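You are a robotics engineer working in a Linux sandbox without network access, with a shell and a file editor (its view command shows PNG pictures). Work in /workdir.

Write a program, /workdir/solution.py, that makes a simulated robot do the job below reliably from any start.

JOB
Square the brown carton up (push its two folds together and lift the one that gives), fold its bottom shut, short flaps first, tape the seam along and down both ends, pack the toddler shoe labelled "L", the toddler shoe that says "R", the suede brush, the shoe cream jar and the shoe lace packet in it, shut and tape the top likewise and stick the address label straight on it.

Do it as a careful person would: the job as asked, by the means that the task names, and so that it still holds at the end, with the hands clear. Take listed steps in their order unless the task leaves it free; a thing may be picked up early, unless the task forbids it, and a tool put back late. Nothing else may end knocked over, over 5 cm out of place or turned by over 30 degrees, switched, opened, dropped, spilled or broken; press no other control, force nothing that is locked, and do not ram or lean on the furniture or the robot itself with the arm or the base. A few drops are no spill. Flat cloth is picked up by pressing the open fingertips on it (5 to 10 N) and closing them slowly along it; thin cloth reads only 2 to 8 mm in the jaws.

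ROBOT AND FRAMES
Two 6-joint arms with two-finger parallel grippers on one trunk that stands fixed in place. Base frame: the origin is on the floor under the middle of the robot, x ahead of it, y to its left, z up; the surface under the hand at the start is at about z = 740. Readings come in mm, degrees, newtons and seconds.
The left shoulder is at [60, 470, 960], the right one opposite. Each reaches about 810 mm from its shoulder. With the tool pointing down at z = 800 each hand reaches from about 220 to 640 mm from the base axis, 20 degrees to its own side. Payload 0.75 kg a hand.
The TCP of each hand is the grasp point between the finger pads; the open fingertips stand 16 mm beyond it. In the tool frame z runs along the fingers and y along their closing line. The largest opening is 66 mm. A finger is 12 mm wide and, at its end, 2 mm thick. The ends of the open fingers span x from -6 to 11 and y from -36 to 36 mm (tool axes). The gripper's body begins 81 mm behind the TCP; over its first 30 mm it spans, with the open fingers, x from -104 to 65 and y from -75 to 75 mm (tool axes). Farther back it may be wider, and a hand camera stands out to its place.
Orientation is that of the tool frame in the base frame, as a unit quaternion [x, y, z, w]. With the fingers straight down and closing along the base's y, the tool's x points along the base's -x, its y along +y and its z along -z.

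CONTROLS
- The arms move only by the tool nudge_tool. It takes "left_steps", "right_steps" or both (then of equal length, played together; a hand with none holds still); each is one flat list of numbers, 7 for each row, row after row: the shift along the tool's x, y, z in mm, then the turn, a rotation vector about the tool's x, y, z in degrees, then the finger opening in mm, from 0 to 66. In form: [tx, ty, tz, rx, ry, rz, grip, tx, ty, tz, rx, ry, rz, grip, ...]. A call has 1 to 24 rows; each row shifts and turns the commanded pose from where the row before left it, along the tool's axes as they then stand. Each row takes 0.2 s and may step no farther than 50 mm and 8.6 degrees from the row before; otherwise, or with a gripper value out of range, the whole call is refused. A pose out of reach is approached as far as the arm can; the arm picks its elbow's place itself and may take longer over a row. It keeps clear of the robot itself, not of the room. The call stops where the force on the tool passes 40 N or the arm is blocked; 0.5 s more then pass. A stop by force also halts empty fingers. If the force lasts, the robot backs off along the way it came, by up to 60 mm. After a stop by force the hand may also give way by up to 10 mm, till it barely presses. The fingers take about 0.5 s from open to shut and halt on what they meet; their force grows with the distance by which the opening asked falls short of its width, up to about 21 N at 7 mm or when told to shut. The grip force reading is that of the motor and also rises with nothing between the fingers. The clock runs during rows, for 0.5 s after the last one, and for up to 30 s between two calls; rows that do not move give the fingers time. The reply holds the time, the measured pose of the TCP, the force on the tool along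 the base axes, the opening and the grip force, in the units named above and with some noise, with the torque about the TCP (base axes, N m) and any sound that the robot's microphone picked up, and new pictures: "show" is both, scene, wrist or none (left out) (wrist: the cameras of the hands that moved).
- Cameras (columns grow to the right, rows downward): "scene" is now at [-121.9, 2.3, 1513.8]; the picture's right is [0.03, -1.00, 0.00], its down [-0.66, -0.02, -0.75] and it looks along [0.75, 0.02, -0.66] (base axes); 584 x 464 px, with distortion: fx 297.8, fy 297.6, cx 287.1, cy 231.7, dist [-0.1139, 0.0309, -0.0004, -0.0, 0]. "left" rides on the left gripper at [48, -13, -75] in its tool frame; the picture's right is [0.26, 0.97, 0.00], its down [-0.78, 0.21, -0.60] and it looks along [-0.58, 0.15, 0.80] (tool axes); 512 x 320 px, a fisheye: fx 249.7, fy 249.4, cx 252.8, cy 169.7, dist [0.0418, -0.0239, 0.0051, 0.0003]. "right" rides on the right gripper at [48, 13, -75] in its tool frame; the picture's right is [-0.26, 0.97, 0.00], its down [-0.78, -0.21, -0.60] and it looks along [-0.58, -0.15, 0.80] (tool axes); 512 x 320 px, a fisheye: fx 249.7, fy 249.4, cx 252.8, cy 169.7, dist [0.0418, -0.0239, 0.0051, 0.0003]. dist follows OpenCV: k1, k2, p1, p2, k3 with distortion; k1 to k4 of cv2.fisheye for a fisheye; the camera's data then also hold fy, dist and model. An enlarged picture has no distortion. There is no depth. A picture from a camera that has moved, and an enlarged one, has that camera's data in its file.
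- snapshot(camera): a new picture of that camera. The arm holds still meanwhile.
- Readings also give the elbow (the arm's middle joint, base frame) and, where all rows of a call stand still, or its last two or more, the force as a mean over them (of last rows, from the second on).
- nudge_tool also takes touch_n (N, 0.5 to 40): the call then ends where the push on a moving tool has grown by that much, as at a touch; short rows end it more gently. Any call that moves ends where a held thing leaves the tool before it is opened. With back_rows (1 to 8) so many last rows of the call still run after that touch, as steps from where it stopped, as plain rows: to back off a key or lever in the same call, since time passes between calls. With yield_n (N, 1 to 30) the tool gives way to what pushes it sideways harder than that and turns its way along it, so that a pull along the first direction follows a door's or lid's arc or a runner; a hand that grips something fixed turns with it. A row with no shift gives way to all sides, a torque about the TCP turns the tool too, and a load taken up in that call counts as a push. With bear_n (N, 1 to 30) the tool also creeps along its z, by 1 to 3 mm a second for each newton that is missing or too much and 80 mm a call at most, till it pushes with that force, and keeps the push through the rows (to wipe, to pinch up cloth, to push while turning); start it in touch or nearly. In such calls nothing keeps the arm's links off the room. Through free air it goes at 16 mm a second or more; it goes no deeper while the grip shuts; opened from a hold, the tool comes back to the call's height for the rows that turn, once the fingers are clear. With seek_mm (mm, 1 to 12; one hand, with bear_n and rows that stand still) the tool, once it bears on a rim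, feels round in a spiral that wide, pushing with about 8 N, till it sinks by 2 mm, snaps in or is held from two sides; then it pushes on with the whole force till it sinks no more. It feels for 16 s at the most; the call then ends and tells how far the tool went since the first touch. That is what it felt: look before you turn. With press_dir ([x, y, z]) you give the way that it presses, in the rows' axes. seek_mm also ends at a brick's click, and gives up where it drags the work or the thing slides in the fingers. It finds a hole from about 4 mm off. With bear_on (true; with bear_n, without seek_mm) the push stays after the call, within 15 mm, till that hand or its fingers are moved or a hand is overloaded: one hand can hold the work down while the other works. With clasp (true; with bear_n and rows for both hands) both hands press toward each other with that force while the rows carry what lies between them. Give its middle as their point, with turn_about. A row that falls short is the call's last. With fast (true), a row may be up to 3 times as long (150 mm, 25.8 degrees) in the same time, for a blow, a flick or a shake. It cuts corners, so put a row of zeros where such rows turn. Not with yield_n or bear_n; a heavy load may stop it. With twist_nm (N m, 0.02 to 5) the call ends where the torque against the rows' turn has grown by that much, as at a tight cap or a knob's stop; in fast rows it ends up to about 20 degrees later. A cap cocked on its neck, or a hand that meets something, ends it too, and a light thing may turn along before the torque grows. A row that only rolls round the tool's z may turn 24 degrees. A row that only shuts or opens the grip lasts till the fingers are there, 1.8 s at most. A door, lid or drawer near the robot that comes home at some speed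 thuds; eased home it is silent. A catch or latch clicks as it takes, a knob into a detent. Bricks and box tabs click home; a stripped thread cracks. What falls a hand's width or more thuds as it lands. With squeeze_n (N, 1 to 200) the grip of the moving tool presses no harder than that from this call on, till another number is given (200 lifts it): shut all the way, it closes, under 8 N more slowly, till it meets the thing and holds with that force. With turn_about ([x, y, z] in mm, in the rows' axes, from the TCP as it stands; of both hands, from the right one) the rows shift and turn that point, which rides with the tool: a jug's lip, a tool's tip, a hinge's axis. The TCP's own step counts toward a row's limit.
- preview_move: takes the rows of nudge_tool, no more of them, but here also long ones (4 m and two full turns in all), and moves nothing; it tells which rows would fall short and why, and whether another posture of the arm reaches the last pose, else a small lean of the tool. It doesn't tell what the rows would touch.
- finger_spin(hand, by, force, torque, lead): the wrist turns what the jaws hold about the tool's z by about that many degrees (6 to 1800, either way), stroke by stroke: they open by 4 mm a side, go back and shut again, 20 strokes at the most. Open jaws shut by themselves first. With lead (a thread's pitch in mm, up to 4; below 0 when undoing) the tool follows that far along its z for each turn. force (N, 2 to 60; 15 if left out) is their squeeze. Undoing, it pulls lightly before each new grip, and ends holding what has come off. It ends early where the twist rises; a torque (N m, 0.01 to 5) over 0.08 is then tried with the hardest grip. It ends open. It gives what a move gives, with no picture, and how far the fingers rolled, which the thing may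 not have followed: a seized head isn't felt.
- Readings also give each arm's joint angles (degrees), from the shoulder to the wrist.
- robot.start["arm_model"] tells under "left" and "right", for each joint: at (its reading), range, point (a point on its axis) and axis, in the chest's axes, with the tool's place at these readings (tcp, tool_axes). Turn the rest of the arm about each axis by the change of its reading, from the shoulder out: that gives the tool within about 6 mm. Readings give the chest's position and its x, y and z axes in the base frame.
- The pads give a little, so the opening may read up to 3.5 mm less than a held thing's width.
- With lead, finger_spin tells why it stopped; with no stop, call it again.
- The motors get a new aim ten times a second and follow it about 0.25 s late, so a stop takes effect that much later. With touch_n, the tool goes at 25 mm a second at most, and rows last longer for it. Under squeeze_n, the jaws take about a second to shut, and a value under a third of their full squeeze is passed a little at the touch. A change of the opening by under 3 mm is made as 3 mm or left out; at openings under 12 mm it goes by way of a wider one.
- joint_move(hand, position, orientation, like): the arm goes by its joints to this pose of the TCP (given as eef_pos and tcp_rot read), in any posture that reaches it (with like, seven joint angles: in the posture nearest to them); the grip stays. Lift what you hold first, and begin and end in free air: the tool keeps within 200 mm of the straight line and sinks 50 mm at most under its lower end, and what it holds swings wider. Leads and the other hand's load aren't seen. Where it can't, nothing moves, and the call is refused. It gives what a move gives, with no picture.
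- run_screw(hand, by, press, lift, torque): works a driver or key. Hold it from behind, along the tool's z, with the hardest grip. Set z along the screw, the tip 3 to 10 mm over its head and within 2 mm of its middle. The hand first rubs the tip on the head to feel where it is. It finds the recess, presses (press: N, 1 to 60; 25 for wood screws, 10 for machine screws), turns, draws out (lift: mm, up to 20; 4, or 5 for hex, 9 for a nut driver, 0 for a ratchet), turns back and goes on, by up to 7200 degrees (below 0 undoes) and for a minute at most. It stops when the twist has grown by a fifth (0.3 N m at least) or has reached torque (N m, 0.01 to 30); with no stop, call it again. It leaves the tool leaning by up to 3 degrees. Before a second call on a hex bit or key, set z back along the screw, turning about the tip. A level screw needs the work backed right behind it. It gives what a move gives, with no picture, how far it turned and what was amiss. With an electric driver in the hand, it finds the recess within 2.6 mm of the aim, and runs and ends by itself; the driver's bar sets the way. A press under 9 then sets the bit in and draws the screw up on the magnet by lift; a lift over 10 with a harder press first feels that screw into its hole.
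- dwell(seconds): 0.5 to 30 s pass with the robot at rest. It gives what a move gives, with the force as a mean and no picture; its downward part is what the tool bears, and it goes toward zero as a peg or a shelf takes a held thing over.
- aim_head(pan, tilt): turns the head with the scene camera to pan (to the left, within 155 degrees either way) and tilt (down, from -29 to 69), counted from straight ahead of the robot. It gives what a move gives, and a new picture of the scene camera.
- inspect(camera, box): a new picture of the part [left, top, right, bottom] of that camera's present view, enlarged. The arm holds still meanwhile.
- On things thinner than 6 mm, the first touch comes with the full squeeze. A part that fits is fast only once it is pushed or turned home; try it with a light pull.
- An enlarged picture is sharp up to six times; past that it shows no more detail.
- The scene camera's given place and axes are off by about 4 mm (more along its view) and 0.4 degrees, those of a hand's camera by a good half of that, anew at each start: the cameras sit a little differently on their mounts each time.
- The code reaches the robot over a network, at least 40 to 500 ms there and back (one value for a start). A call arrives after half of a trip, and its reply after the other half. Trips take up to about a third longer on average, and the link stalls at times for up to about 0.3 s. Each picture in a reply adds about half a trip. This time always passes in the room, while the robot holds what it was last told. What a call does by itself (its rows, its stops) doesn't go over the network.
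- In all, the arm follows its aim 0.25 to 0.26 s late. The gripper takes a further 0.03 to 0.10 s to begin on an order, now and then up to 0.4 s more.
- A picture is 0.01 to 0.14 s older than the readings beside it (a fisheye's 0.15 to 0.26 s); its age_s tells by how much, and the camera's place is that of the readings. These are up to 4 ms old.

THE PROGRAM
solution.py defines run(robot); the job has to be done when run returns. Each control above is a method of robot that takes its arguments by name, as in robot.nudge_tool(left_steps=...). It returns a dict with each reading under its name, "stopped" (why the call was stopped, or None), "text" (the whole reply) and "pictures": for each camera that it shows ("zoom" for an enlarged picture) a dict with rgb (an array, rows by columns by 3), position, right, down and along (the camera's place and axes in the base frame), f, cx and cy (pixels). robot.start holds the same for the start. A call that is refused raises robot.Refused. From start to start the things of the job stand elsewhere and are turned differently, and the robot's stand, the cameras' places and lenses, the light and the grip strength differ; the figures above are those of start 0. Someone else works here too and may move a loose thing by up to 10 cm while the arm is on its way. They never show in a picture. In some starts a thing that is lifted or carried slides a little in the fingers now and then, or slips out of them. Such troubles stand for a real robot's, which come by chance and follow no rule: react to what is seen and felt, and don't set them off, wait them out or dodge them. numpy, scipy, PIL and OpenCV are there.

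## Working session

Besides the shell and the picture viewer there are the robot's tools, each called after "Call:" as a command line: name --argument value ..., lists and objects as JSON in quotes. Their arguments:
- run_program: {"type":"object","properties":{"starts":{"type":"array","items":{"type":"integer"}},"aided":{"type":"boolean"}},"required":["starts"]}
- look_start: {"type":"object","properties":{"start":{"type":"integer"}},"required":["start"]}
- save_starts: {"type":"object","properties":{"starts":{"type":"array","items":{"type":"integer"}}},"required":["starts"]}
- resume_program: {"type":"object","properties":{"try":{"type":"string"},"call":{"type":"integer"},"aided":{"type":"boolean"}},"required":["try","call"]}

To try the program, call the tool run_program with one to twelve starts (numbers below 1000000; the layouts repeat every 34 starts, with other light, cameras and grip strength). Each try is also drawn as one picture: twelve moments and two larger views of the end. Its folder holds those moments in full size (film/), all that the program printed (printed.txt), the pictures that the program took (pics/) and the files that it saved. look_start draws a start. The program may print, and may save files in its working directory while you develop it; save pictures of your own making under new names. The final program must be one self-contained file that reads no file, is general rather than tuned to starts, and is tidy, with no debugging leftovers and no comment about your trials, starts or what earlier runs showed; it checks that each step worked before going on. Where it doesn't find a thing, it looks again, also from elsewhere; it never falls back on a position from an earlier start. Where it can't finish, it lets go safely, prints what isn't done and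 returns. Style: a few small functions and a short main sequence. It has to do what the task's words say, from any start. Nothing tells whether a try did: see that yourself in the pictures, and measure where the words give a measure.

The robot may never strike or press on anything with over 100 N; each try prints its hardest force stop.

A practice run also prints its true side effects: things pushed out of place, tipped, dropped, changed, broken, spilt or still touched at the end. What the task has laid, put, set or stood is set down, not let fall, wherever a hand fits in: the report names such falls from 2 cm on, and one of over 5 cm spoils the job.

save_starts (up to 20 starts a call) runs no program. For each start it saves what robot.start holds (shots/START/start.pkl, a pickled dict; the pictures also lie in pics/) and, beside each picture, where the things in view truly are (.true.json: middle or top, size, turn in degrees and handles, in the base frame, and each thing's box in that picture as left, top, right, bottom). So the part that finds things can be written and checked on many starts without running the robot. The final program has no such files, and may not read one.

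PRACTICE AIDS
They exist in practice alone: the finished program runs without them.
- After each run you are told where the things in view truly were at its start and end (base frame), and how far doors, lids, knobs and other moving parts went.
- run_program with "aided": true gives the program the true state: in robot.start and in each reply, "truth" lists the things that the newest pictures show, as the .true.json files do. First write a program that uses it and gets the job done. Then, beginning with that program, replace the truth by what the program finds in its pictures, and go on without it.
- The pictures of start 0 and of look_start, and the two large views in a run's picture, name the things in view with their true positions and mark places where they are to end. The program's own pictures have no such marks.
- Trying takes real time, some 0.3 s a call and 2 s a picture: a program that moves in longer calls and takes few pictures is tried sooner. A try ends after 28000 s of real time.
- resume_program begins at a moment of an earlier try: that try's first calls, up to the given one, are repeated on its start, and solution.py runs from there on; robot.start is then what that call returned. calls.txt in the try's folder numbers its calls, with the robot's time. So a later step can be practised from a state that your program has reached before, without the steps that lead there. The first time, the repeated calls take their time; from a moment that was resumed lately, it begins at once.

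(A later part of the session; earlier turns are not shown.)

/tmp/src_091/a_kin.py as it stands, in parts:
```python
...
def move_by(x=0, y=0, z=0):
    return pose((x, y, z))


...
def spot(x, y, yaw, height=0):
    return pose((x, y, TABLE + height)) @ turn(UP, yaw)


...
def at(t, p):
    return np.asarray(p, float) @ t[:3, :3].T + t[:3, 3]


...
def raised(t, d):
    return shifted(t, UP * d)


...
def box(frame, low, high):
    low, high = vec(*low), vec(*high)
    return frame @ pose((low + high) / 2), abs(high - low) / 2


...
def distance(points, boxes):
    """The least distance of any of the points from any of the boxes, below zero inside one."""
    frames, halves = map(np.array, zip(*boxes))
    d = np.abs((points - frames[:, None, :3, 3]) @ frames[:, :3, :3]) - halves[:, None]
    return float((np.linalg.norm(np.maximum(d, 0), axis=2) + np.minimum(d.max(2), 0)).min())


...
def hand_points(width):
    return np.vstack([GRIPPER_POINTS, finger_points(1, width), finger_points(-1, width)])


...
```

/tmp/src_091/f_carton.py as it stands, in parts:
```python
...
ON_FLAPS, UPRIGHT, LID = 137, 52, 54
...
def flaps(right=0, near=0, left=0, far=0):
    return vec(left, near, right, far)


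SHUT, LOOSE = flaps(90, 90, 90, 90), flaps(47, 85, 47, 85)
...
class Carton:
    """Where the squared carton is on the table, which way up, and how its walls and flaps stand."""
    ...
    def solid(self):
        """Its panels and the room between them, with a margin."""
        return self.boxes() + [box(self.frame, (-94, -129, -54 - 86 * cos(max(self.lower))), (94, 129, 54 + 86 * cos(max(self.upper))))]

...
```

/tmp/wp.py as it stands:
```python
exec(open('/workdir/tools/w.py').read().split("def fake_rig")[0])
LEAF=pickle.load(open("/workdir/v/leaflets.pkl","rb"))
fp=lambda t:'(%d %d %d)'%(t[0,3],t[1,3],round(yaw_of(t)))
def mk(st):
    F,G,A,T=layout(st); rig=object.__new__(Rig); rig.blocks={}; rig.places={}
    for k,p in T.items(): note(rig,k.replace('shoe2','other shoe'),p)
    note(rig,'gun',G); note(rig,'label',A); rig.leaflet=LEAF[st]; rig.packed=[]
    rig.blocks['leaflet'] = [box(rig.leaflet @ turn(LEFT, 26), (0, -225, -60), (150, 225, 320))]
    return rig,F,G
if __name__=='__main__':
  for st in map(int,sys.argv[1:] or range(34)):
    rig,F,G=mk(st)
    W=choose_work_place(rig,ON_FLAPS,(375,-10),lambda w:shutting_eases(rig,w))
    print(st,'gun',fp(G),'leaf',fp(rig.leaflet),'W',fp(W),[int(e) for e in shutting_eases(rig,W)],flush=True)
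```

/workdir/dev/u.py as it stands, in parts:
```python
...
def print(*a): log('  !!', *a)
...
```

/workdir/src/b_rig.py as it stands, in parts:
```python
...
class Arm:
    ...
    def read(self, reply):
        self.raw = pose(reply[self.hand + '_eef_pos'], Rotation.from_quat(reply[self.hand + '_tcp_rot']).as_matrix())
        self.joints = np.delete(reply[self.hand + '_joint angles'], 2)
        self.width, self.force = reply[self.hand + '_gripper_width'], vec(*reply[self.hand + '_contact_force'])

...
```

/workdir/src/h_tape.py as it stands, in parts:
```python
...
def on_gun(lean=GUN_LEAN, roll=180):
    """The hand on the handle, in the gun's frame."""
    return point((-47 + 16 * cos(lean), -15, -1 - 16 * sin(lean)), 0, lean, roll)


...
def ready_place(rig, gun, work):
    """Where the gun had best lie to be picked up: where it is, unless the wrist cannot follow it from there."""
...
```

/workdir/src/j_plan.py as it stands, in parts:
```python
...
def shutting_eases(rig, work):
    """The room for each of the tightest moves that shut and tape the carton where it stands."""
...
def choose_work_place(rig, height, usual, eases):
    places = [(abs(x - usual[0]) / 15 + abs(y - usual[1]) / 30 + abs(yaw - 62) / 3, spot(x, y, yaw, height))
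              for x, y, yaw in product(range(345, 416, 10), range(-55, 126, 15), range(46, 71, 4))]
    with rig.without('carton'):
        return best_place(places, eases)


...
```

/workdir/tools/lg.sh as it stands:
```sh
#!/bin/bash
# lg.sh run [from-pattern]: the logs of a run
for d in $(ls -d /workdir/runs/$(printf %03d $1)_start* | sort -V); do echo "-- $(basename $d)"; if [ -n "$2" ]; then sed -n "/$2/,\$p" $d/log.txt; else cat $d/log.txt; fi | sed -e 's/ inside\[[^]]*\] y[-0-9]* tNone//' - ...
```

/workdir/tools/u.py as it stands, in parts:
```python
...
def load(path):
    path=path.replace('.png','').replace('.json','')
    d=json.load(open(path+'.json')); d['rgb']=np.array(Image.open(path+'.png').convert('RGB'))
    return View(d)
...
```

```bash
cd /workdir && cat src/a_kin.py src/i_pack.py
```

```text
"""Squares a flat carton up, shuts and tapes its bottom, packs it, shuts and tapes its top and labels it.

Lengths are in mm and angles in degrees; a pose is a 4 x 4 matrix in the base frame.
"""
from contextlib import contextmanager, suppress
from copy import copy
from functools import cache
from itertools import dropwhile, product

import cv2
import numpy as np
from scipy.ndimage import map_coordinates
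from scipy.spatial.transform import Rotation


class Trouble(Exception):
    """A step did not go as it should."""


def expect(holds, otherwise):
    if not holds:
        raise Trouble(otherwise)


@contextmanager
def or_else(undo):
    """Undoes a step that meets trouble, as far as that can be done."""
    try:
        yield
    except Trouble:
        for _ in range(3):
            with suppress(Trouble):
                undo()
                break
        raise


# ---------------------------------------------------------------- geometry

TABLE = 740.0
AHEAD, LEFT, UP = np.eye(3)


def vec(*a):
    return np.array(a, float)


def size(v):
    return float(np.linalg.norm(v))


def sin(degrees):
    return np.sin(np.radians(degrees))


def cos(degrees):
    return np.cos(np.radians(degrees))


def wrap(degrees, period=360):
    return (degrees + period / 2) % period - period / 2


def bearing(v):
    return np.degrees(np.arctan2(v[1], v[0]))


def from_rotvec(v):
    return cv2.Rodrigues(np.radians(np.asarray(v, float)))[0]


def rotvec(m):
    return Rotation.from_matrix(m).as_rotvec(degrees=True)


def pose(p=(0, 0, 0), r=None):
    t = np.eye(4)
    t[:3, 3] = p
    if r is not None:
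        t[:3, :3] = r
    return t


def move_by(x=0, y=0, z=0):
    return pose((x, y, z))


def turn(axis, degrees):
    return pose(r=from_rotvec(axis * degrees))


def spot(x, y, yaw, height=0):
    return pose((x, y, TABLE + height)) @ turn(UP, yaw)


def yaw_of(t):
    return bearing(t[:3, 0])


def inv(t):
    return pose(-t[:3, :3].T @ t[:3, 3], t[:3, :3].T)


def at(t, p):
    return np.asarray(p, float) @ t[:3, :3].T + t[:3, 3]


def shifted(t, d):
    return pose(t[:3, 3] + d, t[:3, :3])


def raised(t, d):
    return shifted(t, UP * d)


def back(t, d):
    return t @ move_by(z=-d)


def gap(a, b):
    return size(a[:3, 3] - b[:3, 3])


def twist(a, b):
    return rotvec(a[:3, :3].T @ b[:3, :3])


def blend(a, b, s):
    return pose(a[:3, 3] + s * (b[:3, 3] - a[:3, 3]), a[:3, :3] @ from_rotvec(s * twist(a, b)))


def densely(poses, n=3):
    return [blend(a, b, s) for a, b in zip(poses, poses[1:]) for s in np.arange(n) / n] + [poses[-1]]


def point(tip, az, el, roll=0):
    """The TCP pose with the fingertips at tip, pointing to azimuth az and el below the level.

    At roll 0 the fingers close level and the hand camera is underneath."""
    return back(pose(tip) @ turn(UP, az) @ turn(LEFT, el + 90) @ turn(UP, roll), 16)


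def box(frame, low, high):
    low, high = vec(*low), vec(*high)
    return frame @ pose((low + high) / 2), abs(high - low) / 2


def shell(low, high, step=28):
    """Points on the faces of a box."""
    grid = [np.linspace(a, b, 2 + int(abs(b - a) / step)) for a, b in zip(low, high)]
    points = np.array(list(product(*grid)))
    return points[((points == low) | (points == high)).any(1)]


def distance(points, boxes):
    """The least distance of any of the points from any of the boxes, below zero inside one."""
    frames, halves = map(np.array, zip(*boxes))
    d = np.abs((points - frames[:, None, :3, 3]) @ frames[:, :3, :3]) - halves[:, None]
    return float((np.linalg.norm(np.maximum(d, 0), axis=2) + np.minimum(d.max(2), 0)).min())


# ---------------------------------------------------------------- the arms' build

SIDE = {'left': 1, 'right': -1}
UPPER, FORE, HAND, BEND = 305.9, 300.0, 200.0, 11.31
LIMITS = np.array([[-175, -104, 2, -175, -105, -175], [175, 70, 178, 175, 126, 175]], float)
GRIPPER = [((-22, -75, -108), (22, 75, -81)), ((20, -26, -100), (65, 26, -70)), ((-105, -23, -150), (-20, 23, -98)),
           ((-30, -32, -225), (30, 32, -108))]
GRIPPER_POINTS = np.vstack([shell(*part) for part in GRIPPER])
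STAND = box(pose(), (-300, -620, 800), (195, 620, 833))
FIXTURES = [STAND, box(pose(), (-300, -2000, 600), (2000, 2000, TABLE)), box(pose(), (-280, -60, 800), (-90, 60, 1600))]


def finger_points(side, width):
    return np.vstack([np.linspace((6 * x, side * (width / 2 + 2 * y), 16), (22 * x, side * (width / 2 + 28 * y), -65), 6)
                      for x in (-1, 1) for y in (0, 1)])


@cache
def hand_points(width):
    return np.vstack([GRIPPER_POINTS, finger_points(1, width), finger_points(-1, width)])


def shoulder(side):
    return vec(60, 470 * side, 960)


def arm_frames(side, q):
    """The frames after each joint, and the TCP last."""
    links = [pose(shoulder(side)), pose(), move_by(UPPER * sin(BEND), 0, UPPER * cos(BEND)), pose(), move_by(z=FORE), pose()]
    frames, t = [], pose()
    for link, axis, angle in zip(links, (-side * UP, LEFT, LEFT, -side * UP, LEFT, -side * UP), q):
        t = t @ link @ turn(axis, angle)
        frames.append(t)
    return frames + [t @ move_by(z=HAND)]


def torques(side, frames, where, force):
    """What a force at that place in the tool frame does to each joint, in N m."""
    hinges = [-side * f[:3, 2] if i in (0, 3, 5) else f[:3, 1] for i, f in enumerate(frames[:6])]
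    return (hinges * np.cross([at(frames[6], where) - f[:3, 3] for f in frames[:6]], force)).sum(1) / 1000


def arm_boxes(side, q, width=66):
    f = arm_frames(side, q)
    fingers = [((-12, -width / 2 - 12, -25), (12, width / 2 + 12, 16)), ((-22, -width / 2 - 28, -81), (22, width / 2 + 28, -25))]
    return [box(f[0], (-110, -80, -130), (80, 80, 40)), box(f[1], (-30, -35, 0), (85, 35, 320)),
            box(f[2], (-35, -45, -30), (35, 45, FORE))] + [box(f[6], *part) for part in GRIPPER + fingers]


def postures(side, t):
    """The joint angles (elbow up, wrist either way) that give the TCP pose t."""
    w = t[:3, 3] - HAND * t[:3, 2] - shoulder(side)
    d = size(w)
    if not 100 < d < UPPER + FORE - 0.5:
        return []
    q1 = -side * bearing(w)
    q2 = bearing((w[2], size(w[:2]))) - np.degrees(np.arccos((UPPER ** 2 + d * d - FORE ** 2) / (2 * UPPER * d))) - BEND
    q3 = BEND + np.degrees(np.arccos((d * d - UPPER ** 2 - FORE ** 2) / (2 * UPPER * FORE)))
    m = (turn(UP, -side * q1) @ turn(LEFT, q2 + q3)).T @ t
    q5 = np.degrees(np.arccos(np.clip(m[2, 2], -1, 1)))
    return [vec(q1, q2, q3, -side * bearing(s * m[:2, 2]), s * q5, -side * bearing((-s * m[2, 0], s * m[2, 1]))) for s in (1, -1)]


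def nearest(qs, near):
    return min((near + wrap(q - near) for q in qs), key=lambda q: np.abs(q - near).sum())


def joint_room(q):
    return float(np.min(np.minimum(q - LIMITS[0], LIMITS[1] - q)))


def tracks(side, path):
    """For each wrist posture: the least room to a limit or a singular posture along the path, and its joint angles."""
    choices = [postures(side, t) for t in path]
    found = []
    for track in np.unwrap(choices, axis=0, period=360).transpose(1, 0, 2) if all(choices) else []:
        jump = np.abs(np.diff(track, axis=0, prepend=track[:1])).max()
        found.append((min(joint_room(track), track[:, 2].min() - 35, np.abs(track[:, 4]).min() - 5, 90 - jump), track))
    return found


def room(side, path):
    return max((r for r, _ in tracks(side, path)), default=-99)


# ---------------------------------------------------------------- packing

GOODS = {'shoe': (130, 56, 44), 'brush': (95, 34, 28), 'packet': (75, 40, 22), 'jar': (52, 52, 38)}


def thing_box(kind, place):
    length, width, height = GOODS[kind]
    return box(place, (-length / 2, -width / 2, 0), (length / 2, width / 2, height))


def grasp(kind, lean=0):
    """The hand on a thing, leaning back along its length by that much more than it will in the carton."""
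    tip, el = {'shoe': ((-22, 0, 16), 76), 'jar': ((0, 0, 7), 90)}.get(kind, ((14, 0, 7), 90))
    return point(tip, 0, el - lean)


def nearing(kind, place, lean):
    """The hand's way to a thing, from where its camera sees it well."""
    hand = place @ grasp(kind, lean)
    return [peering(1, raised(place, 20)[:3, 3], 165, hand), raised(hand, 45), hand]


def plan_grasp(rig, name):
    """The best way to take the thing: (merit, its pose as the hand takes it, lean)."""
    kind, place = kind_of(name), rig.places[name]
    merit = lambda way: min(ease(rig, 'left', nearing(kind, *way), 66, least=-6), 14) - abs(way[1]) * 0.4
    turns = range(0, 360, 20) if kind == 'jar' else (0, 180)
    with rig.without(name):
        way = max(((place @ turn(UP, a), lean) for a in turns for lean in range(-15, 16, 5)), key=merit)
        return merit(way), *way


def slot(kind, packed):
    """The shoes lie side by side at the far end; the small things fill the near end from its sides to its middle."""
    kinds = list(map(kind_of, packed))
    if kind == 'shoe':
        return 36 - 72 * kinds.count('shoe'), -46
    widths = [GOODS[k][1] for k in kinds + [kind] if k != 'shoe']
    across = (widths[-1] / 2 - 72, 72 - widths[-1] / 2, (widths[0] - widths[min(1, len(widths) - 1)]) / 2)[len(widths) - 1]
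    return across, 54 if kind == 'jar' else 67


def lowering(work, kind, t, s, lean):
    """The hand's way down into the carton; it is tilted so that its body stays in the middle of the opening."""
    tilt = -0.46 * t
    rim = GOODS[kind][1] / 2 * abs(sin(tilt)) + GOODS[kind][0] / 2.5 * abs(sin(lean))
    hand = lambda share, h, lean: work @ move_by(t * share, s * share, h) @ turn(LEFT, tilt * share) @ turn(UP, -90) @ grasp(kind, lean)
    return [hand(0.3, 165, 10 if kind == 'shoe' else 20), hand(1, 48 + rim, 0), hand(1, -27 + rim, 0), hand(1, -47 + rim, 0)]


def pick(rig, name, place, lean):
    """Takes the thing as it lies at a last close look, and gives the hand's pose there."""
    kind = kind_of(name)
    rig.go('left', densely(nearing(kind, place, lean)), grip=66)
    seen = look_closely(rig, 'left', name)
    turned_by = wrap(yaw_of(seen) - yaw_of(place), 180) * (kind != 'jar')
    expect(abs(turned_by) < 20, f'the {kind} has been turned')
    hand = spot(*seen[:2, 3], yaw_of(place) + turned_by) @ grasp(kind, lean)
    rig.move(left=raised(hand, 55))
    rig.settle('left')
    rig.move(left=hand, speed=80)
    rig.settle('left')
    expect(holds(rig.jaws('left', 0), kind), f'the {kind} is not in the fingers')
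    note(rig, name)
    rig.left.cargo = at(inv(grasp(kind, lean)), corners([thing_box(kind, pose())], 40))
    return hand


def holds(width, kind):
    return GOODS[kind][1] * 0.55 < width < GOODS[kind][1] + 6


def set_down(rig, kind, way):
    """Follows the way with a thing in the fingers, lets it go at the end and comes back."""
    for t in way[1:-1]:
        rig.move(left=t, speed=100)
        rig.settle('left')
    rig.move(left=way[-1], speed=40, rest=1)
    expect(holds(rig.left.width, kind), f'the {kind} has slipped out of the fingers')
    rig.jaws('left', min(rig.left.width + 12, 66))
    rig.left.cargo = np.zeros((0, 3))
    rig.move(left=way[-3::-1], speed=120)


def carrying_one(rig, kind):
    return rig.left.grip == 0 and holds(rig.left.width, kind)


def put_back(rig, kind, hand):
    if carrying_one(rig, kind):
        rig.move(left=raised(rig.left.tcp, max(0, 990 - rig.left.tcp[2, 3])), speed=90)
        rig.go('left', [raised(hand, 90), hand])
        set_down(rig, kind, [raised(hand, h) for h in (90, 25, 0)])


def drawings(kind, place):
    """Ways to draw a thing toward the left shoulder, pinched at its near end or raked from behind: (cost, (opening, hand, end))."""
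    length, width, height = GOODS[kind]
    home = bearing(place[:3, 3] - shoulder(1))
    along = home + wrap(yaw_of(place) - home, 180) * (kind != 'jar')
    for el, skew, pull in product(range(36, 67, 5), range(-42, 29, 14), (60, 100)):
        cost, way = (100 - pull) / 14 + abs(skew) / 14, turn(UP, home + skew)[:3, 0] * -pull
        hand = spot(*place[:2, 3], along) @ point((37 - length / 2, 0, 8), np.clip(skew, -14, 14), el)
        yield cost, (66, hand, shifted(hand, way))
        c, s = abs(cos(along - home - skew)), abs(sin(along - home - skew)) + 1e-9
        behind = min(length / 2 * c + width / 2 * s, (width / 2 + 28 * c) / s) + 9 + 13 * cos(el) / sin(el)
        tip = at(spot(*place[:2, 3], home + skew), (behind, 0, height - 13))
        yield cost + 1, (44, point(tip, home + skew, el), point(tip + way, home + skew, el + pull / 5))


def drawing_path(hand, end):
    return densely([raised(hand, 60), hand, end, raised(end, 60)], 2)


def plan_drawing(rig, name):
    """The best way to draw the thing to where the hand can take it from above: (merit, opening, hand, end)."""
    kind, place = kind_of(name), rig.places[name]

    def eases(way):
        opening, hand, end = way
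        there = shifted(place, (end - hand)[:3, 3] * (1, 1, 0))
        yield ease(rig, 'left', drawing_path(hand, end), opening, least=-6)
        yield clear_of_things(rig, corners([thing_box(kind, there)], 20)) + 5
        yield max(0, distance(there[None, :3, 3], rig.blocks['carton']) - 30) / 4

    with rig.without(name):
        way = best_place(list(drawings(kind, place)), eases)
        return min(eases(way)), *way


def draw_in(rig, name):
    kind, _ = kind_of(name), look_at(rig, 'left', name)
    merit, opening, hand, end = plan_drawing(rig, name)
    expect(merit > -3, f'the {kind} is out of reach')
    rig.go('left', drawing_path(hand, end), grip=opening)
    rig.move(left=raised(hand, 50), speed=60)
    rig.settle('left')
    rig.move(left=hand, speed=50)
    rig.settle('left')
    note(rig, name)
    expect(opening < 66 or holds(rig.jaws('left', 0), kind), f'the {kind} is not in the fingers')
    rig.move(left=end, speed=50, rest=1)
    rig.jaws('left', opening)
    rig.move(left=[shifted(end, (hand - end)[:3, 3] * 0.06 + 12 * UP), raised(end, 90)], speed=90)


# ---------------------------------------------------------------- the address label

LABEL_HIGH = 75


def on_label(az, h=0, dx=0, pitch=8):
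    """The fingers on the corner of the label's near end, in the label's frame."""
    return move_by(dx - 37, -17, h) @ turn(LEFT, pitch) @ point((0, 0, 0), az, 0, 90)


def peeling(label, az):
    hand = label @ point((-37, -17, 0), az, 8, 90)
    pulled = lambda out, h: shifted(hand, h * UP - out * label[:3, 0])
    return [raised(back(hand, 60), 90), back(hand, 50), hand, pulled(25, 6), pulled(50, 60), pulled(0, 120)]


def laying(goal, az):
    """The hand's way down to the lid, and out from under the label."""
    down = [goal @ on_label(az, *key) for key in ((62, 8, 10), (44, 8, 10), (25, 3, 12), (8, 0, 14))]
    return down + [goal @ move_by(4, -34) @ on_label(az, 13, 0, 14), goal @ move_by(4, -50) @ on_label(az, 100, 0, 14)]


def dab(goal, x, y=0, h=0):
    return point(at(goal, (x, y, h)), -88, 52)


def plan_label(rig, label, work):
    """Where the label goes, along the seam or else across it, and from which side it is pinched: (goal, azimuth)."""
    def eases(plan):
        goal, az = plan
        yield clear_of_things(rig, np.vstack([at(t, GRIPPER_POINTS) for t in laying(goal, az)])) + 3
        yield room(1, [dab(goal, 25, 0, 90), dab(goal, 48, -22), dab(goal, -48, -22)]) + 3
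        yield room(-1, densely(peeling(label, az) + laying(goal, az), 2)) + 3
        with rig.without('label'):
            yield ease(rig, 'right', peeling(label, az), 26)
    goals = [(cost + abs(s) / 16, work @ move_by(t, s, LID) @ turn(UP, yaw))
             for cost, t, yaw in ((0, -42, -90), (7, -22, 0)) for s in range(-50, 26, 15)]
    return best_place([(cost + abs(az - 50) / 15, (goal, az)) for cost, goal in goals for az in range(10, 91, 10)], eases)


def take_label(rig, label, goal, az):
    way = peeling(label, az) + laying(goal, az)[:1]
    rig.go('right', densely(way + laying(goal, az)[1:]), grip=26)
    rig.move(right=way[1])
    rig.settle('right')
    rig.move(right=way[2], speed=50)
    rig.settle('right')
    rig.jaws('right', 0)
    rig.move(right=way[3], speed=25)
    rig.move(right=way[4:], speed=90)


def label_over(rig, goal):
    """Whether something white hangs over that place on the lid."""
    view = rig.zoom(goal[:3, 3], 150)
    brown = view.sample(cardness(view), view.project(at(goal, shell((-26, 5, 58), (0, 28, 59), 4))))
    return np.mean(brown > 0.5) < 0.5


def lay_label(rig, goal, az):
    """Lowers the label's drooping end on the lid, pins it and draws the fingers out from under the other end."""
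    way = laying(goal, az)
    rig.go('left', [dab(goal, 25, 0, 150), dab(goal, 25), dab(goal, 50), dab(goal, -50)], grip=0)
    rig.move(right=way[0])
    rig.settle('right')
    rig.move(right=way[1:4], speed=30)
    rig.move(left=dab(goal, 25, 0, 15))
    rig.settle('left')
    rig.move(left=rig.left.pushing(dab(goal, 25), -8 * UP), speed=30, rest=1)
    rig.jaws('right', 14)
    rig.move(right=way[4], speed=30)
    rig.move(right=way[5])
    rig.move(left=dab(goal, 25, 0, 40), speed=60)


def press_label(rig, goal):
    """Dabs the label down from end to end; stroking it would drag the carton along."""
    rig.go('left', [dab(goal, 25, 0, 40), dab(goal, 50), dab(goal, -50)], grip=0)
    for x in (48, 3, -22, -46):
        pressed = rig.left.pushing(dab(goal, x), -6 * UP)
        rig.move(left=[dab(goal, x, 0, 20), pressed, pressed, dab(goal, x, 0, 20)], speed=60)
    rig.move(left=dab(goal, -46, 0, 120))


def label_straight(rig, goal):
    view, (x, y) = rig.zoom(goal[:3, 3], 150), goal[:2, 3]
    view.pose = spot(x, y, 0, LABEL_HIGH) @ inv(goal) @ view.pose
    sure, label = find(view, 'label', (x - 60, x + 60, y - 60, y + 60))[0]
    return sure > SURE['label'] and abs(yaw_of(label)) < 8
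```

```bash
cd /workdir && cat tools/dry4.py; cat tools/w.py | head -60; cat tools/l.sh; cat tools/u.py | head -40
```

```text
"""dry4.py starts: kinematic dry run of src/ with ideal perception; reports reach, clearance and time"""
exec(open('/workdir/tools/dry2.py').read().split("if __name__")[0])
exec(open('/workdir/tools/w.py').read().split("def fake_rig")[0].split('\n',1)[1])
import traceback; LEAF=pickle.load(open("/workdir/v/leaflets.pkl","rb"))
SRC=''.join(open(p).read() for p in sorted(glob.glob('/workdir/src/*.py'))).replace('if apart() > flat_span','if 0 and flat_span')
for st in map(int,sys.argv[1:] or range(34)):
    ns={}; exec(compile(SRC,'sol','exec'),ns); t0=time.time()
    F,Gn,A,I=layout(st); fake=Fake(pickle.load(open(f'/workdir/shots/{st}/start.pkl','rb')),[])
    true={{'shoe2':'other shoe'}.get(k,k):p for k,p in I.items()}; true.update(gun=Gn,label=A); worst={}; rng=np.random.default_rng(int(os.environ.get('J',0))*100+st)
    for k in list(true)[:5]*('J' in os.environ):
        for _ in range(30):
            p=shifted(true[k],np.r_[rng.uniform(-70,70,2),0])@turn(UP,rng.uniform(-20,20))
            if distance(corners([thing_box(k.split()[-1],p)],15),[thing_box(j.split()[-1],true[j]) for j in list(true)[:-2] if j!=k]+[box(F,(-150,-300,0),(150,130,50)),box(pose(),(0,-900,0),(250,900,900)),box(LEAF[st],(-10,-230,0),(140,230,300))])>10 and k in NAMES or k=='other shoe' and 0: true[k]=p; break
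    L=[]; R=[]
    ns['WANTED']={h:[n for n in v if n in true] for h,v in ns['WANTED'].items()}
    ns['JOB']=[j for j in ns['JOB'] if 'fifth' not in j[0] or len(true)==7]
    def look_round(g,hand):
        R[:]=[g]
        for n in ns['WANTED'][hand]:
            if n not in g.packed: ns['note'](g,n,true[n])
    def look_closely(g,hand,n): ns['note'](g,n,true[n]); return true[n]
    def found(self,v,reach):
        self.agreement,self.shear=1,0
        if type(self).__name__=='Flat': self.place=true.get('flat',F)
        return self
    def rake(g,n,r=ns['draw_in']):
        m,o,h,e=ns['plan_drawing'](g,n); L.append('%s(%d %d) %s:%d'%(n,*true[n][:2,3],'pinch' if o>60 else 'rake',m))
        r(g,n)
        true[n]=shifted(true[n],(e-h)[:3,3]*(1,1,0)*(1 if o>60 else .8))
    def shift_gun(g,a,b,r=ns['shift_gun']): true['gun']=raised(b,-29); L.append('shift'); return r(g,a,b)
    def slide_flat(g,a,b,r=ns['slide_flat']): r(g,a,b); true['flat']=b; L.append('slide')
    def plan_label(g,l,w,r=ns['plan_label'],bp=ns['best_place']):
        def spy(ps,es): b=bp(ps,es); L.append('label %s az%d %s'%(at(inv(w),b[0][:3,3])[:2],b[1],[int(e) for e in es(b)])); return b
        ns['best_place']=spy
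        try: return r(g,l,w)
        finally: ns['best_place']=bp
    ns['plan_label']=plan_label
    def expect(h,o):
        if 'fingers' not in o and 'label' not in o and not h: raise ns['Trouble'](o)
    ns['Carton'].find=ns['Flat'].find=found
    ns.update(shift_gun=shift_gun,slide_flat=slide_flat,look_round=look_round,look_closely=look_closely,survey_flat=lambda g,f:F,find_placard=lambda v:LEAF[st],peek=lambda *a:0,
              expect=expect,draw_in=rake,print=lambda *a:'All' in a[0] or L.append('\n   '+' '.join(a)[-50:]+str([(f.name,f.lineno) for f in traceback.extract_tb(sys.exc_info()[2])][1:4])),find=lambda *a:[(1,pose())],tape_on=lambda g:1,check_hold=lambda g:0,label_over=lambda *a:1,label_straight=lambda *a:1,holds=lambda *a:1)
    def each():
        fr=[f.name for f in traceback.extract_stack() if f.filename=='sol']; where=[n for n in fr if n not in ('run','attempt','move','call','f','settle','jaws','roll','snap')][-1:]
        for h,side in SIDE.items():
            q=np.delete(fake.r[h+'_joint angles'],2); w=fake.r[h+'_gripper_width']; P=at(fake.T[h],hand_points(float(round(w)))); o='left' if side<0 else 'right'
            m={'q3':q[2]-37,'lim':joint_room(q)-3,'stand':distance(P,[STAND])-3,'arm':distance(P,arm_boxes(-side,np.delete(fake.r[o+'_joint angles'],2),fake.r[o+'_gripper_width'])[2:])+(10 if 'fold_right_long' in where else -3)}
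            if h=='left' and where[0] in('draw_in','pick'): m['carton']=distance(P,R[0].blocks['carton'])
            for k,v in m.items():
                key=(*where,h[0],k)
                if v<worst.get(key,0): worst[key]=v
    fake.each=each
    ns['run'](fake)
    print(st,*['%s:%d'%('/'.join(k),v) for k,v in worst.items()],'t%d cpu%d'%(fake.r['time_s'],time.time()-t0),*[l[:190] for l in dict.fromkeys(L)],flush=True)
exec(open('/workdir/tools/u.py').read())
NAMES={'shoe':'toddler shoe','shoe2':'toddler shoe2','brush':'suede brush','jar':'shoe cream jar','packet':'shoe lace packet'}
def layout(s):
    T=things(s)
    for d in glob.glob(f'/workdir/runs/*_start{s}/truth.pkl'):
        for t in pickle.load(open(d,'rb'))+[t for e in trace(os.path.dirname(d))[:60] for t in e['r'].get('truth',[])]: T.setdefault(t['name'],t)
    P=lambda n,a=0: spot(*T[n]['centre'][:2],T[n]['yaw']+a)
    if 'brown carton' in T: F=P('brown carton',90)
    elif 'brown carton left wall' in T: F=spot(T['brown carton left wall']['centre'][0],T['brown carton left wall']['centre'][1]-35,0)
    else: F=spot(*T['brown carton back wall']['centre'][:2],0)@move_by(y=170)
    G=P('red tape gun') if 'red tape gun' in T else spot(F[0,3]+14,F[1,3]-398,5)
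    A=P('address label',90) if 'address label' in T else F@move_by(70,-550)
    return F,G,A,{k:P(n) for k,n in NAMES.items() if n in T}
def fake_rig(s):
    F,G,A,I=layout(s); rig=object.__new__(Rig)
    rig.blocks={k:[thing_box(k.strip('2'),p)] for k,p in I.items()}
    rig.blocks['gun']=gun_boxes(raised(G,29))
    rig.blocks['feeder']=[box(A,(-57,-45,0),(90,45,78))]
    rig.blocks['placard']=[box(spot(min(790,max(620,F[0,3]+300)),F[1,3]-85,0),(10,-215,0),(140,215,300))]
    return rig,F,G,A,I
if __name__=='__main__':
  for s in map(int,sys.argv[1:] or range(34)):
    rig,F,G,A,I=fake_rig(s); t0=time.time()
    W=choose_work_place(rig); t1=time.time(); F2=choose_flat_place(rig,F,W); f=lambda t:'(%d %d %d)'%(t[0,3],t[1,3],round(yaw_of(t)))
    print(s,f(F),'->',f(F2) if F2 is not F else '=',*[int(e) for e in lying_eases(rig,F2,W)],'| W',f(W),*[int(e) for e in standing_eases(rig,W)],'| %.0f %.0f s'%(t1-t0,time.time()-t1))
#!/bin/bash
# l.sh run [pattern]: the odd lines of a run's logs
W=250 /workdir/tools/lg.sh "$@" | grep -v -E "^   [fn] |^     T |^== (survey|square|near|far|shorts|long|shut|pack[1-4]|fetch|stick|end)|!f \['(_run_code|survey)'|!f \[.*'confirm'\] a 0.[0-3]" | sed -e "s/\['//g; s/'\]//g; s/', '/:/g" -e 's/  */ /g' -e 's/Trouble while trying to //' -e 's/ call / /'
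"""helpers for the src/ generation"""
import sys,json,pickle,glob,os,time
from PIL import Image
exec(compile(''.join(open(p).read() for p in sorted(glob.glob('/workdir/src/*.py'))),'src','exec'))
np.set_printoptions(precision=1,suppress=True,linewidth=200)
def load(path):
    path=path.replace('.png','').replace('.json','')
    d=json.load(open(path+'.json')); d['rgb']=np.array(Image.open(path+'.png').convert('RGB'))
    return View(d)
def save(a,n='a'): Image.fromarray(a).save(f'/workdir/v/{n}.png')
def rdir(n,s=None): return glob.glob('/workdir/runs/%03d_%s'%(n,'*' if s is None else f'start{s}'))[0]
def rdirs(n): return sorted(glob.glob('/workdir/runs/%03d_*'%n),key=lambda d:int(d.split('start')[1]))
def trace(d): return pickle.load(open(d+'/trace.pkl','rb'))
def shots(d):
    """(trace entry, camera, View) for each picture of a run"""
    fs=[f for f in sorted(glob.glob(d+'/pics/*.png'),key=lambda f:int(os.path.basename(f).split('_')[0])) if '/000_' not in f]
    es=[(t,c) for t in trace(d) for c in t['pics']]
    return [(t,c,f) for (t,c),f in zip(es,fs[len(fs)-len(es):])]
def tile(I,c,scale=1):
    I=[cv2.resize(i,None,fx=scale,fy=scale,interpolation=cv2.INTER_AREA) for i in I]
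    h=max(i.shape[0] for i in I); w=max(i.shape[1] for i in I)
    I=[np.pad(i,((0,h-i.shape[0]),(0,w-i.shape[1]),(0,0))) for i in I]; I+=[I[0]*0]*(-len(I)%c)
    return np.vstack([np.hstack(I[i:i+c]) for i in range(0,len(I),c)])
def text(im,s,k=.6): return cv2.putText(np.ascontiguousarray(im),str(s),(4,int(26*k)),0,k,(0,255,0),2 if k>.5 else 1)
def things(s):
    out={}
    for c in ('scene','left','right'):
        for t in json.load(open(f'/workdir/shots/{s}/pics/000_{c}.true.json'))['things']:
            n=t['name']
            if n=='toddler shoe' and n in out and out[n]['centre']!=t['centre']: n='toddler shoe2'
            out.setdefault(n,t)
    return out
```

```bash
cd /workdir && cp /tmp/wp.py tools/wp.py && cat > /tmp/q4.py <<'E'
exec(open('/workdir/tools/wp.py').read().split("if __name__")[0])
U=spot(375,-10,62); C=[box(U,(-88,-123,0),(88,123,191))]
for st in map(int,sys.argv[1:] or range(34)):
    rig,F,G=mk(st); g=raised(G,29)
    W=choose_work_place(rig,ON_FLAPS,(375,-10),lambda w:shutting_eases(rig,w))
    c=Carton(raised(W,-ON_FLAPS), move_by(z=ON_FLAPS), SHUT, flaps()); rig.blocks['carton']=c.solid()
    r=ready_place(rig,g,W)
    print(st,'gun',fp(G),'F',fp(F),'W',fp(W),int(min(shutting_eases(rig,W))),'hand',[int(distance(at(g@on_gun(*a),hand_points(50)),C)) for a in ((),(85,0))],'ready','=' if r is g else fp(r),flush=True)
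E
python3 /tmp/q4.py $(seq 0 16) > /tmp/a1.txt & python3 /tmp/q4.py $(seq 17 33) > /tmp/a2.txt; wait; cat /tmp/a1.txt /tmp/a2.txt
```

```text
0 gun (478 -304 5) F (464 94 0) W (375 -10 62) -43 hand [114, 101] ready =
1 gun (505 -348 5) F (491 50 0) W (375 -10 62) -43 hand [150, 147] ready (521 -307 -11)
2 gun (359 -308 5) F (345 90 14) W (375 -10 62) -43 hand [173, 149] ready (425 -262 -19)
3 gun (439 -336 5) F (425 62 5) W (375 -10 62) -43 hand [160, 139] ready =
4 gun (393 -325 5) F (379 73 6) W (375 -10 62) -43 hand [172, 148] ready (439 -306 -3)
5 gun (455 -198 5) F (441 200 0) W (365 20 62) -43 hand [31, 7] ready =
6 gun (443 -360 16) F (395 34 -15) W (375 -10 58) -43 hand [198, 172] ready (460 -297 -8)
7 gun (455 -198 5) F (441 200 0) W (365 20 62) -43 hand [31, 7] ready =
8 gun (505 -248 5) F (491 150 0) W (375 -10 62) -43 hand [52, 47] ready =
9 gun (505 -248 5) F (491 150 0) W (375 -10 62) -43 hand [52, 47] ready =
10 gun (455 -398 5) F (441 0 0) W (375 -10 62) -43 hand [210, 197] ready (471 -357 -11)
11 gun (505 -248 5) F (491 150 0) W (375 -10 62) -43 hand [52, 47] ready =
12 gun (455 -298 5) F (441 100 0) W (375 -10 62) -43 hand [119, 98] ready =
13 gun (455 -248 5) F (441 150 0) W (375 -10 62) -43 hand [75, 51] ready =
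14 gun (455 -298 5) F (441 100 0) W (375 -10 62) -43 hand [119, 98] ready =
15 gun (435 -322 5) F (421 76 15) W (375 -10 62) -43 hand [150, 127] ready =
16 gun (403 -382 5) F (389 16 -2) W (375 -10 62) -43 hand [218, 195] ready (431 -323 -19)
17 gun (587 -212 -2) F (487 167 7) W (375 -10 62) -43 hand [18, 56] ready (507 -209 -2)
18 gun (464 -392 5) F (450 6 0) W (375 -10 62) -43 hand [202, 190] ready (480 -351 -11)
19 gun (431 -382 12) F (430 -10 -10) W (375 -10 62) -43 hand [216, 192] ready (452 -320 -12)
20 gun (490 -275 5) F (476 123 4) W (375 -10 62) -43 hand [83, 73] ready =
21 gun (458 -358 11) F (334 26 -3) W (375 -10 62) -43 hand [181, 162] ready (470 -316 -5)
22 gun (420 -327 5) F (406 71 1) W (375 -10 62) -43 hand [161, 138] ready =
23 gun (455 -298 5) F (441 100 0) W (375 -10 62) -43 hand [119, 98] ready =
24 gun (428 -327 5) F (414 71 0) W (375 -10 62) -43 hand [157, 134] ready =
25 gun (436 -366 5) F (422 32 11) W (375 -10 62) -43 hand [188, 169] ready (452 -325 -11)
26 gun (386 -211 5) F (372 187 16) W (365 20 62) -43 hand [75, 51] ready (421 -223 13)
27 gun (418 -230 12) F (290 147 11) W (375 5 62) -43 hand [88, 60] ready =
28 gun (474 -173 -8) F (471 221 -8) W (365 20 62) -43 hand [-21, -28] ready =
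29 gun (456 -154 -1) F (425 200 5) W (365 35 62) -43 hand [-18, -37] ready (489 -170 7)
30 gun (455 -298 5) F (441 100 0) W (375 -10 62) -43 hand [119, 98] ready =
31 gun (427 -278 6) F (349 162 15) W (375 -10 62) -43 hand [116, 92] ready =
32 gun (468 -286 13) F (412 116 24) W (375 -10 62) -43 hand [116, 91] ready =
33 gun (455 -298 5) F (441 100 0) W (375 -10 62) -43 hand [119, 98] ready =
```

```bash
cd /workdir && tools/l.sh 99 | grep -v "~ tints" | cut -c1-190 | awk '/start62/,/start73/' | head -50; grep -h "'upend', 'confirm'" runs/09[0-9]_*/log.txt | awk '{print $5}' | sort -n | uniq -c | awk '{printf "%s:%s ",$2,$1}'
```

```text
-- 099_start62
 !n look_closely gun (473 -171 -7) moved 20 err [-0.3 1.2 1. ]
 > slide_flat (470 221 -8) (415 191 0)
 !f square_up:look_at_carton a 0.87 (424 200 0) moved 50 err [-0.8 1.2 -0.3]
 !f lift_fold:opened a 0.91 (424 207 0) moved 1 err [-3.3 72.5 -0.4] [0 0 0 0] sh -61.4
== stand 108 t 181.8
 !f confirm_flaps:confirm a 0.65 (363 2 62) moved 16 err [1. 4.8 0.5] [ 0 68 0 75] sh -3.5
 !f confirm_flaps:confirm a 0.83 (364 1 62) moved 17 err [0.9 3.4 0.4] [ 0 88 48 86] sh -3.0
 !f confirm_flaps:confirm a 0.58 (364 5 62) moved 3 err [-0.3 4. 0.3] [ 0 88 48 86] sh -2.7
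 ~ [2 0 0 1] | | (26) | | [7 0 -1 2] | | | r | | [6 2 -2 0] | | r | | S | [7 4 6 0]
 !f confirm_flaps:confirm a 0.58 (370 13 66) moved 9 err [0.4 4.1 0.3] [47 85 47 85] sh -2.8
 !! tape the bottom: a part of the seam is without tape
 > carry
 > shift_gun (476 -172 -7) (507 -192 1)
 #231 STOP shift_gun:grasp_gun:settle:move stopped in row 2 (right hand): the force on the tool passed its limit at 40 N
 !! tape the bottom: stopped in row 2 (right hand): the force on the tool passed its limit at 40 N
 > shift_gun (475 -172 -7) (507 -191 1)
 #241 STOP shift_gun:grasp_gun:settle:move stopped in row 2 (right hand): the force on the tool passed its limit at 46 N
 !! tape the bottom: stopped in row 2 (right hand): the force on the tool passed its limit at 46 N
 > shift_gun (475 -172 -7) (506 -191 1)
 #251 STOP shift_gun:grasp_gun:settle:move stopped in row 2 (right hand): the force on the tool passed its limit at 44 N
 !! tape the bottom: stopped in row 2 (right hand): the force on the tool passed its limit at 44 N
 > shift_gun (475 -172 -7) (461 -213 9)
 ~ 
 !n shift_gun gun (461 -213 9) moved 43 err [ 2.5 0.1 -0.1]
 ~ [4 0 -1 1] | | | | [4 0 -1 1] | | (24) | (24) | | [6 2 0 0] | r | r | r(24) | | [14 4 0 0]
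 !f confirm_flaps:confirm a 0.54 (318 74 74) moved 81 err [1.1 1.2 0.1] [47 85 47 85] sh -2.1
 !f confirm_flaps:confirm a 0.82 (317 75 74) moved 82 err [1.2 2.2 0.2] [90 90 90 90] sh -2.3
== tape1 306 t 572.9
 > carry
 !f upend:confirm a 0.50 (373 14 66) moved 82 err [-71.8 -88.8 -86.7] [90 90 90 90] sh -4.2
 !f upend:confirm a 0.58 (377 14 65) moved 10 err [-75.2 -94.4 -87.6] [0 0 0 0] sh -1.8
== flip 323 t 615.8
 !f pack_one:look_at_carton a 0.58 (377 14 65) moved 0 err [-75.2 -94.6 -87.7] [0 0 0 0] sh -1.7
 > pick shoe (338 399 -170) 0
 !f pack_one:unmoved a 0.65 (377 14 66) moved 0 err [-75.3 -94.6 -87.5] [0 0 0 0] sh -1.6
 #342 STOP attempt:pack_one:set_down:move stopped in row 4 (left hand): the force on the tool passed its limit at 40 N
 !! pack the first thing: stopped in row 4 (left hand): the force on the tool passed its limit at 40 N
 !f pack_one:look_at_carton a 0.59 (377 15 65) moved 0 err [-75.6 -93.7 -88. ] [0 0 0 0] sh -2.1
 > pick shoe (341 405 4) -10
 !f pack_one:unmoved a 0.68 (377 1 67) moved 13 err [-77.8 -92.9 -89.7] [0 0 0 0] sh -1.3
 #373 STOP attempt:pack_one:set_down:move stopped in row 4 (left hand): the force on the tool passed its limit at 40 N
 !! pack the first thing: stopped in row 4 (left hand): the force on the tool passed its limit at 40 N
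 !f pack_one:look_at_carton a 0.61 (376 2 68) moved 0 err [-75.5 -94.2 -88.4] [0 0 0 0] sh -0.8
 > pick shoe (340 407 6) -10
 !f pack_one:unmoved a 0.73 (376 -7 69) moved 9 err [-95.9 94.4 89.9] [0 0 0 0] sh -0.4
 #404 STOP attempt:pack_one:set_down:move stopped in row 4 (left hand): the force on the tool passed its limit at 40 N
 !! pack the first thing: stopped in row 4 (left hand): the force on the tool passed its limit at 40 N
 !f pack_one:look_at_carton a 0.64 (377 -6 69) moved 0 err [-75.8 -93.2 -88.8] [0 0 0 0] sh -0.5
 > pick shoe (340 409 9) -10
0.11:2 0.13:1 0.22:1 0.45:1 0.49:1 0.50:1 0.58:1 0.65:1 0.69:1 0.72:4 0.78:1 0.79:1 0.81:2 0.82:1 0.85:1 0.86:2 
```

```bash
cd /workdir && for f in runs/0[89][0-9]_*/log.txt; do grep -h "'upend', 'confirm'" $f | grep -o " a [0-9.]*" | awk '{printf "%s%s",$2,(NR%2?"/":" ")}'; done; echo; grep -n "out of reach" runs/099_start62/log.txt runs/099_start97/log.txt | cut -c1-200; python3 - <<'E'
import pickle
for s in (62,97): print(s,{k:v[0] for k,v in pickle.load(open(f'/workdir/runs/099_start{s}/states.pkl','rb')).items()})
E
tools/l.sh 99 | grep -v "~ tints" | cut -c1-190 | awk '/start97/,0' | head -40
```

```text
0.36/0.78 0.68/0.85 0.31/0.78 0.66/0.77 0.23/0.68 0.20/0.38 0.09/0.68 0.65/0.82 0.35/0.77 0.70/0.86 0.15/0.77 0.64/0.84 0.14/0.72 0.70/0.83 0.34/0.74 0.17/0.78 0.13/0.82 0.69/0.86 0.45/0.81 0.72/0.85 0.11/0.72 0.50/0.58 0.11/0.79 0.72/0.86 0.49/0.78 0.65/0.81 0.22/0.72 
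runs/099_start97/log.txt:58:  !! Trouble while trying to tape the bottom: a place is out of reach of the right arm
62 {'survey': 36, 'square': 56, 'near': 69, 'far': 89, 'stand': 108, 'shorts1': 121, 'long1': 141, 'shut1': 155, 'tape1': 306, 'flip': 323, 'end': 482}
97 {'survey': 38, 'square': 58, 'near': 68, 'far': 83, 'stand': 103, 'shorts1': 116, 'long1': 135, 'shut1': 149, 'end': 291}
-- 099_start97
 > slide_flat (426 203 5) (400 213 0)
 !f square_up:look_at_carton a 0.85 (404 210 0) moved 22 err [1.6 3.1 0.1]
 !f lift_fold:opened a 0.85 (405 216 0) moved 2 err [ 0.4 74.6 0.1] [0 0 0 0] sh -61.8
== stand 103 t 199.2
 !f confirm_flaps:confirm a 0.53 (355 29 61) moved 7 err [4.2 3.9 1. ] [ 0 68 0 75] sh -3.4
 !f confirm_flaps:confirm a 0.55 (356 32 61) moved 4 err [ 2.1 1.1 -0.4] [ 0 88 48 86] sh -2.6
 > shift_gun (455 -150 0) (489 -166 8)
 #154 STOP shift_gun:grasp_gun:settle:move stopped in row 2 (right hand): the force on the tool passed its limit at 40 N
 !! tape the bottom: stopped in row 2 (right hand): the force on the tool passed its limit at 40 N
 > shift_gun (455 -150 0) (495 -150 0)
 ~ 
 !n shift_gun gun (495 -150 0) moved 40 err [-1.6 1.2 0.6]
 !! tape the bottom: a place is out of reach of the right arm
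 #208 STOP attempt:withdraw:let_go:move stopped in row 16 (right hand): the force on the tool changed by as much as was asked; the commanded pose now lies on the row's line, as far along as 
 > carry
 !f carry:unmoved a 0.46 (323 88 71) moved 0 err [ 3.1 -2.1 -0.2] [47 85 47 85] sh -1.9
 !f in_reach:look_at_carton a 0.58 (372 35 64) moved 7 err [4.8 4.2 0.6] [47 85 47 85] sh -4.1
 !f fold_left_long:unmoved a 0.58 (372 35 64) moved 0 err [4.9 4.1 0.8] [47 85 47 85] sh -4.0
 #234 STOP tape_seam:fold_last_long:fold_left_long:move stopped in row 6 (left hand): the force on the tool passed its limit at 40 N
 !! tape the bottom: stopped in row 6 (left hand): the force on the tool passed its limit at 40 N
 > carry
 !f carry:unmoved a 0.44 (369 32 65) moved 0 err [6.4 5.4 2.2] [47 85 47 85] sh -4.8
 !f in_reach:look_at_carton a 0.53 (356 20 69) moved 16 err [4.7 4.9 1.9] [47 85 47 85] sh -4.2
 !f fold_left_long:unmoved a 0.51 (357 20 69) moved 0 err [4.8 4.6 1.8] [47 85 47 85] sh -4.1
 !f confirm_flaps:confirm a 0.48 (359 23 68) moved 3 err [13.7 11.4 1.1] [47 85 47 85] sh -9.4
 !f confirm_flaps:confirm a 0.58 (353 12 67) moved 8 err [1.7 2.6 0.3] [90 90 90 90] sh -2.6
 !! tape the bottom: the gun is not where it was
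 !! tape the bottom: not to be found: gun
GAVE UP tape1
```

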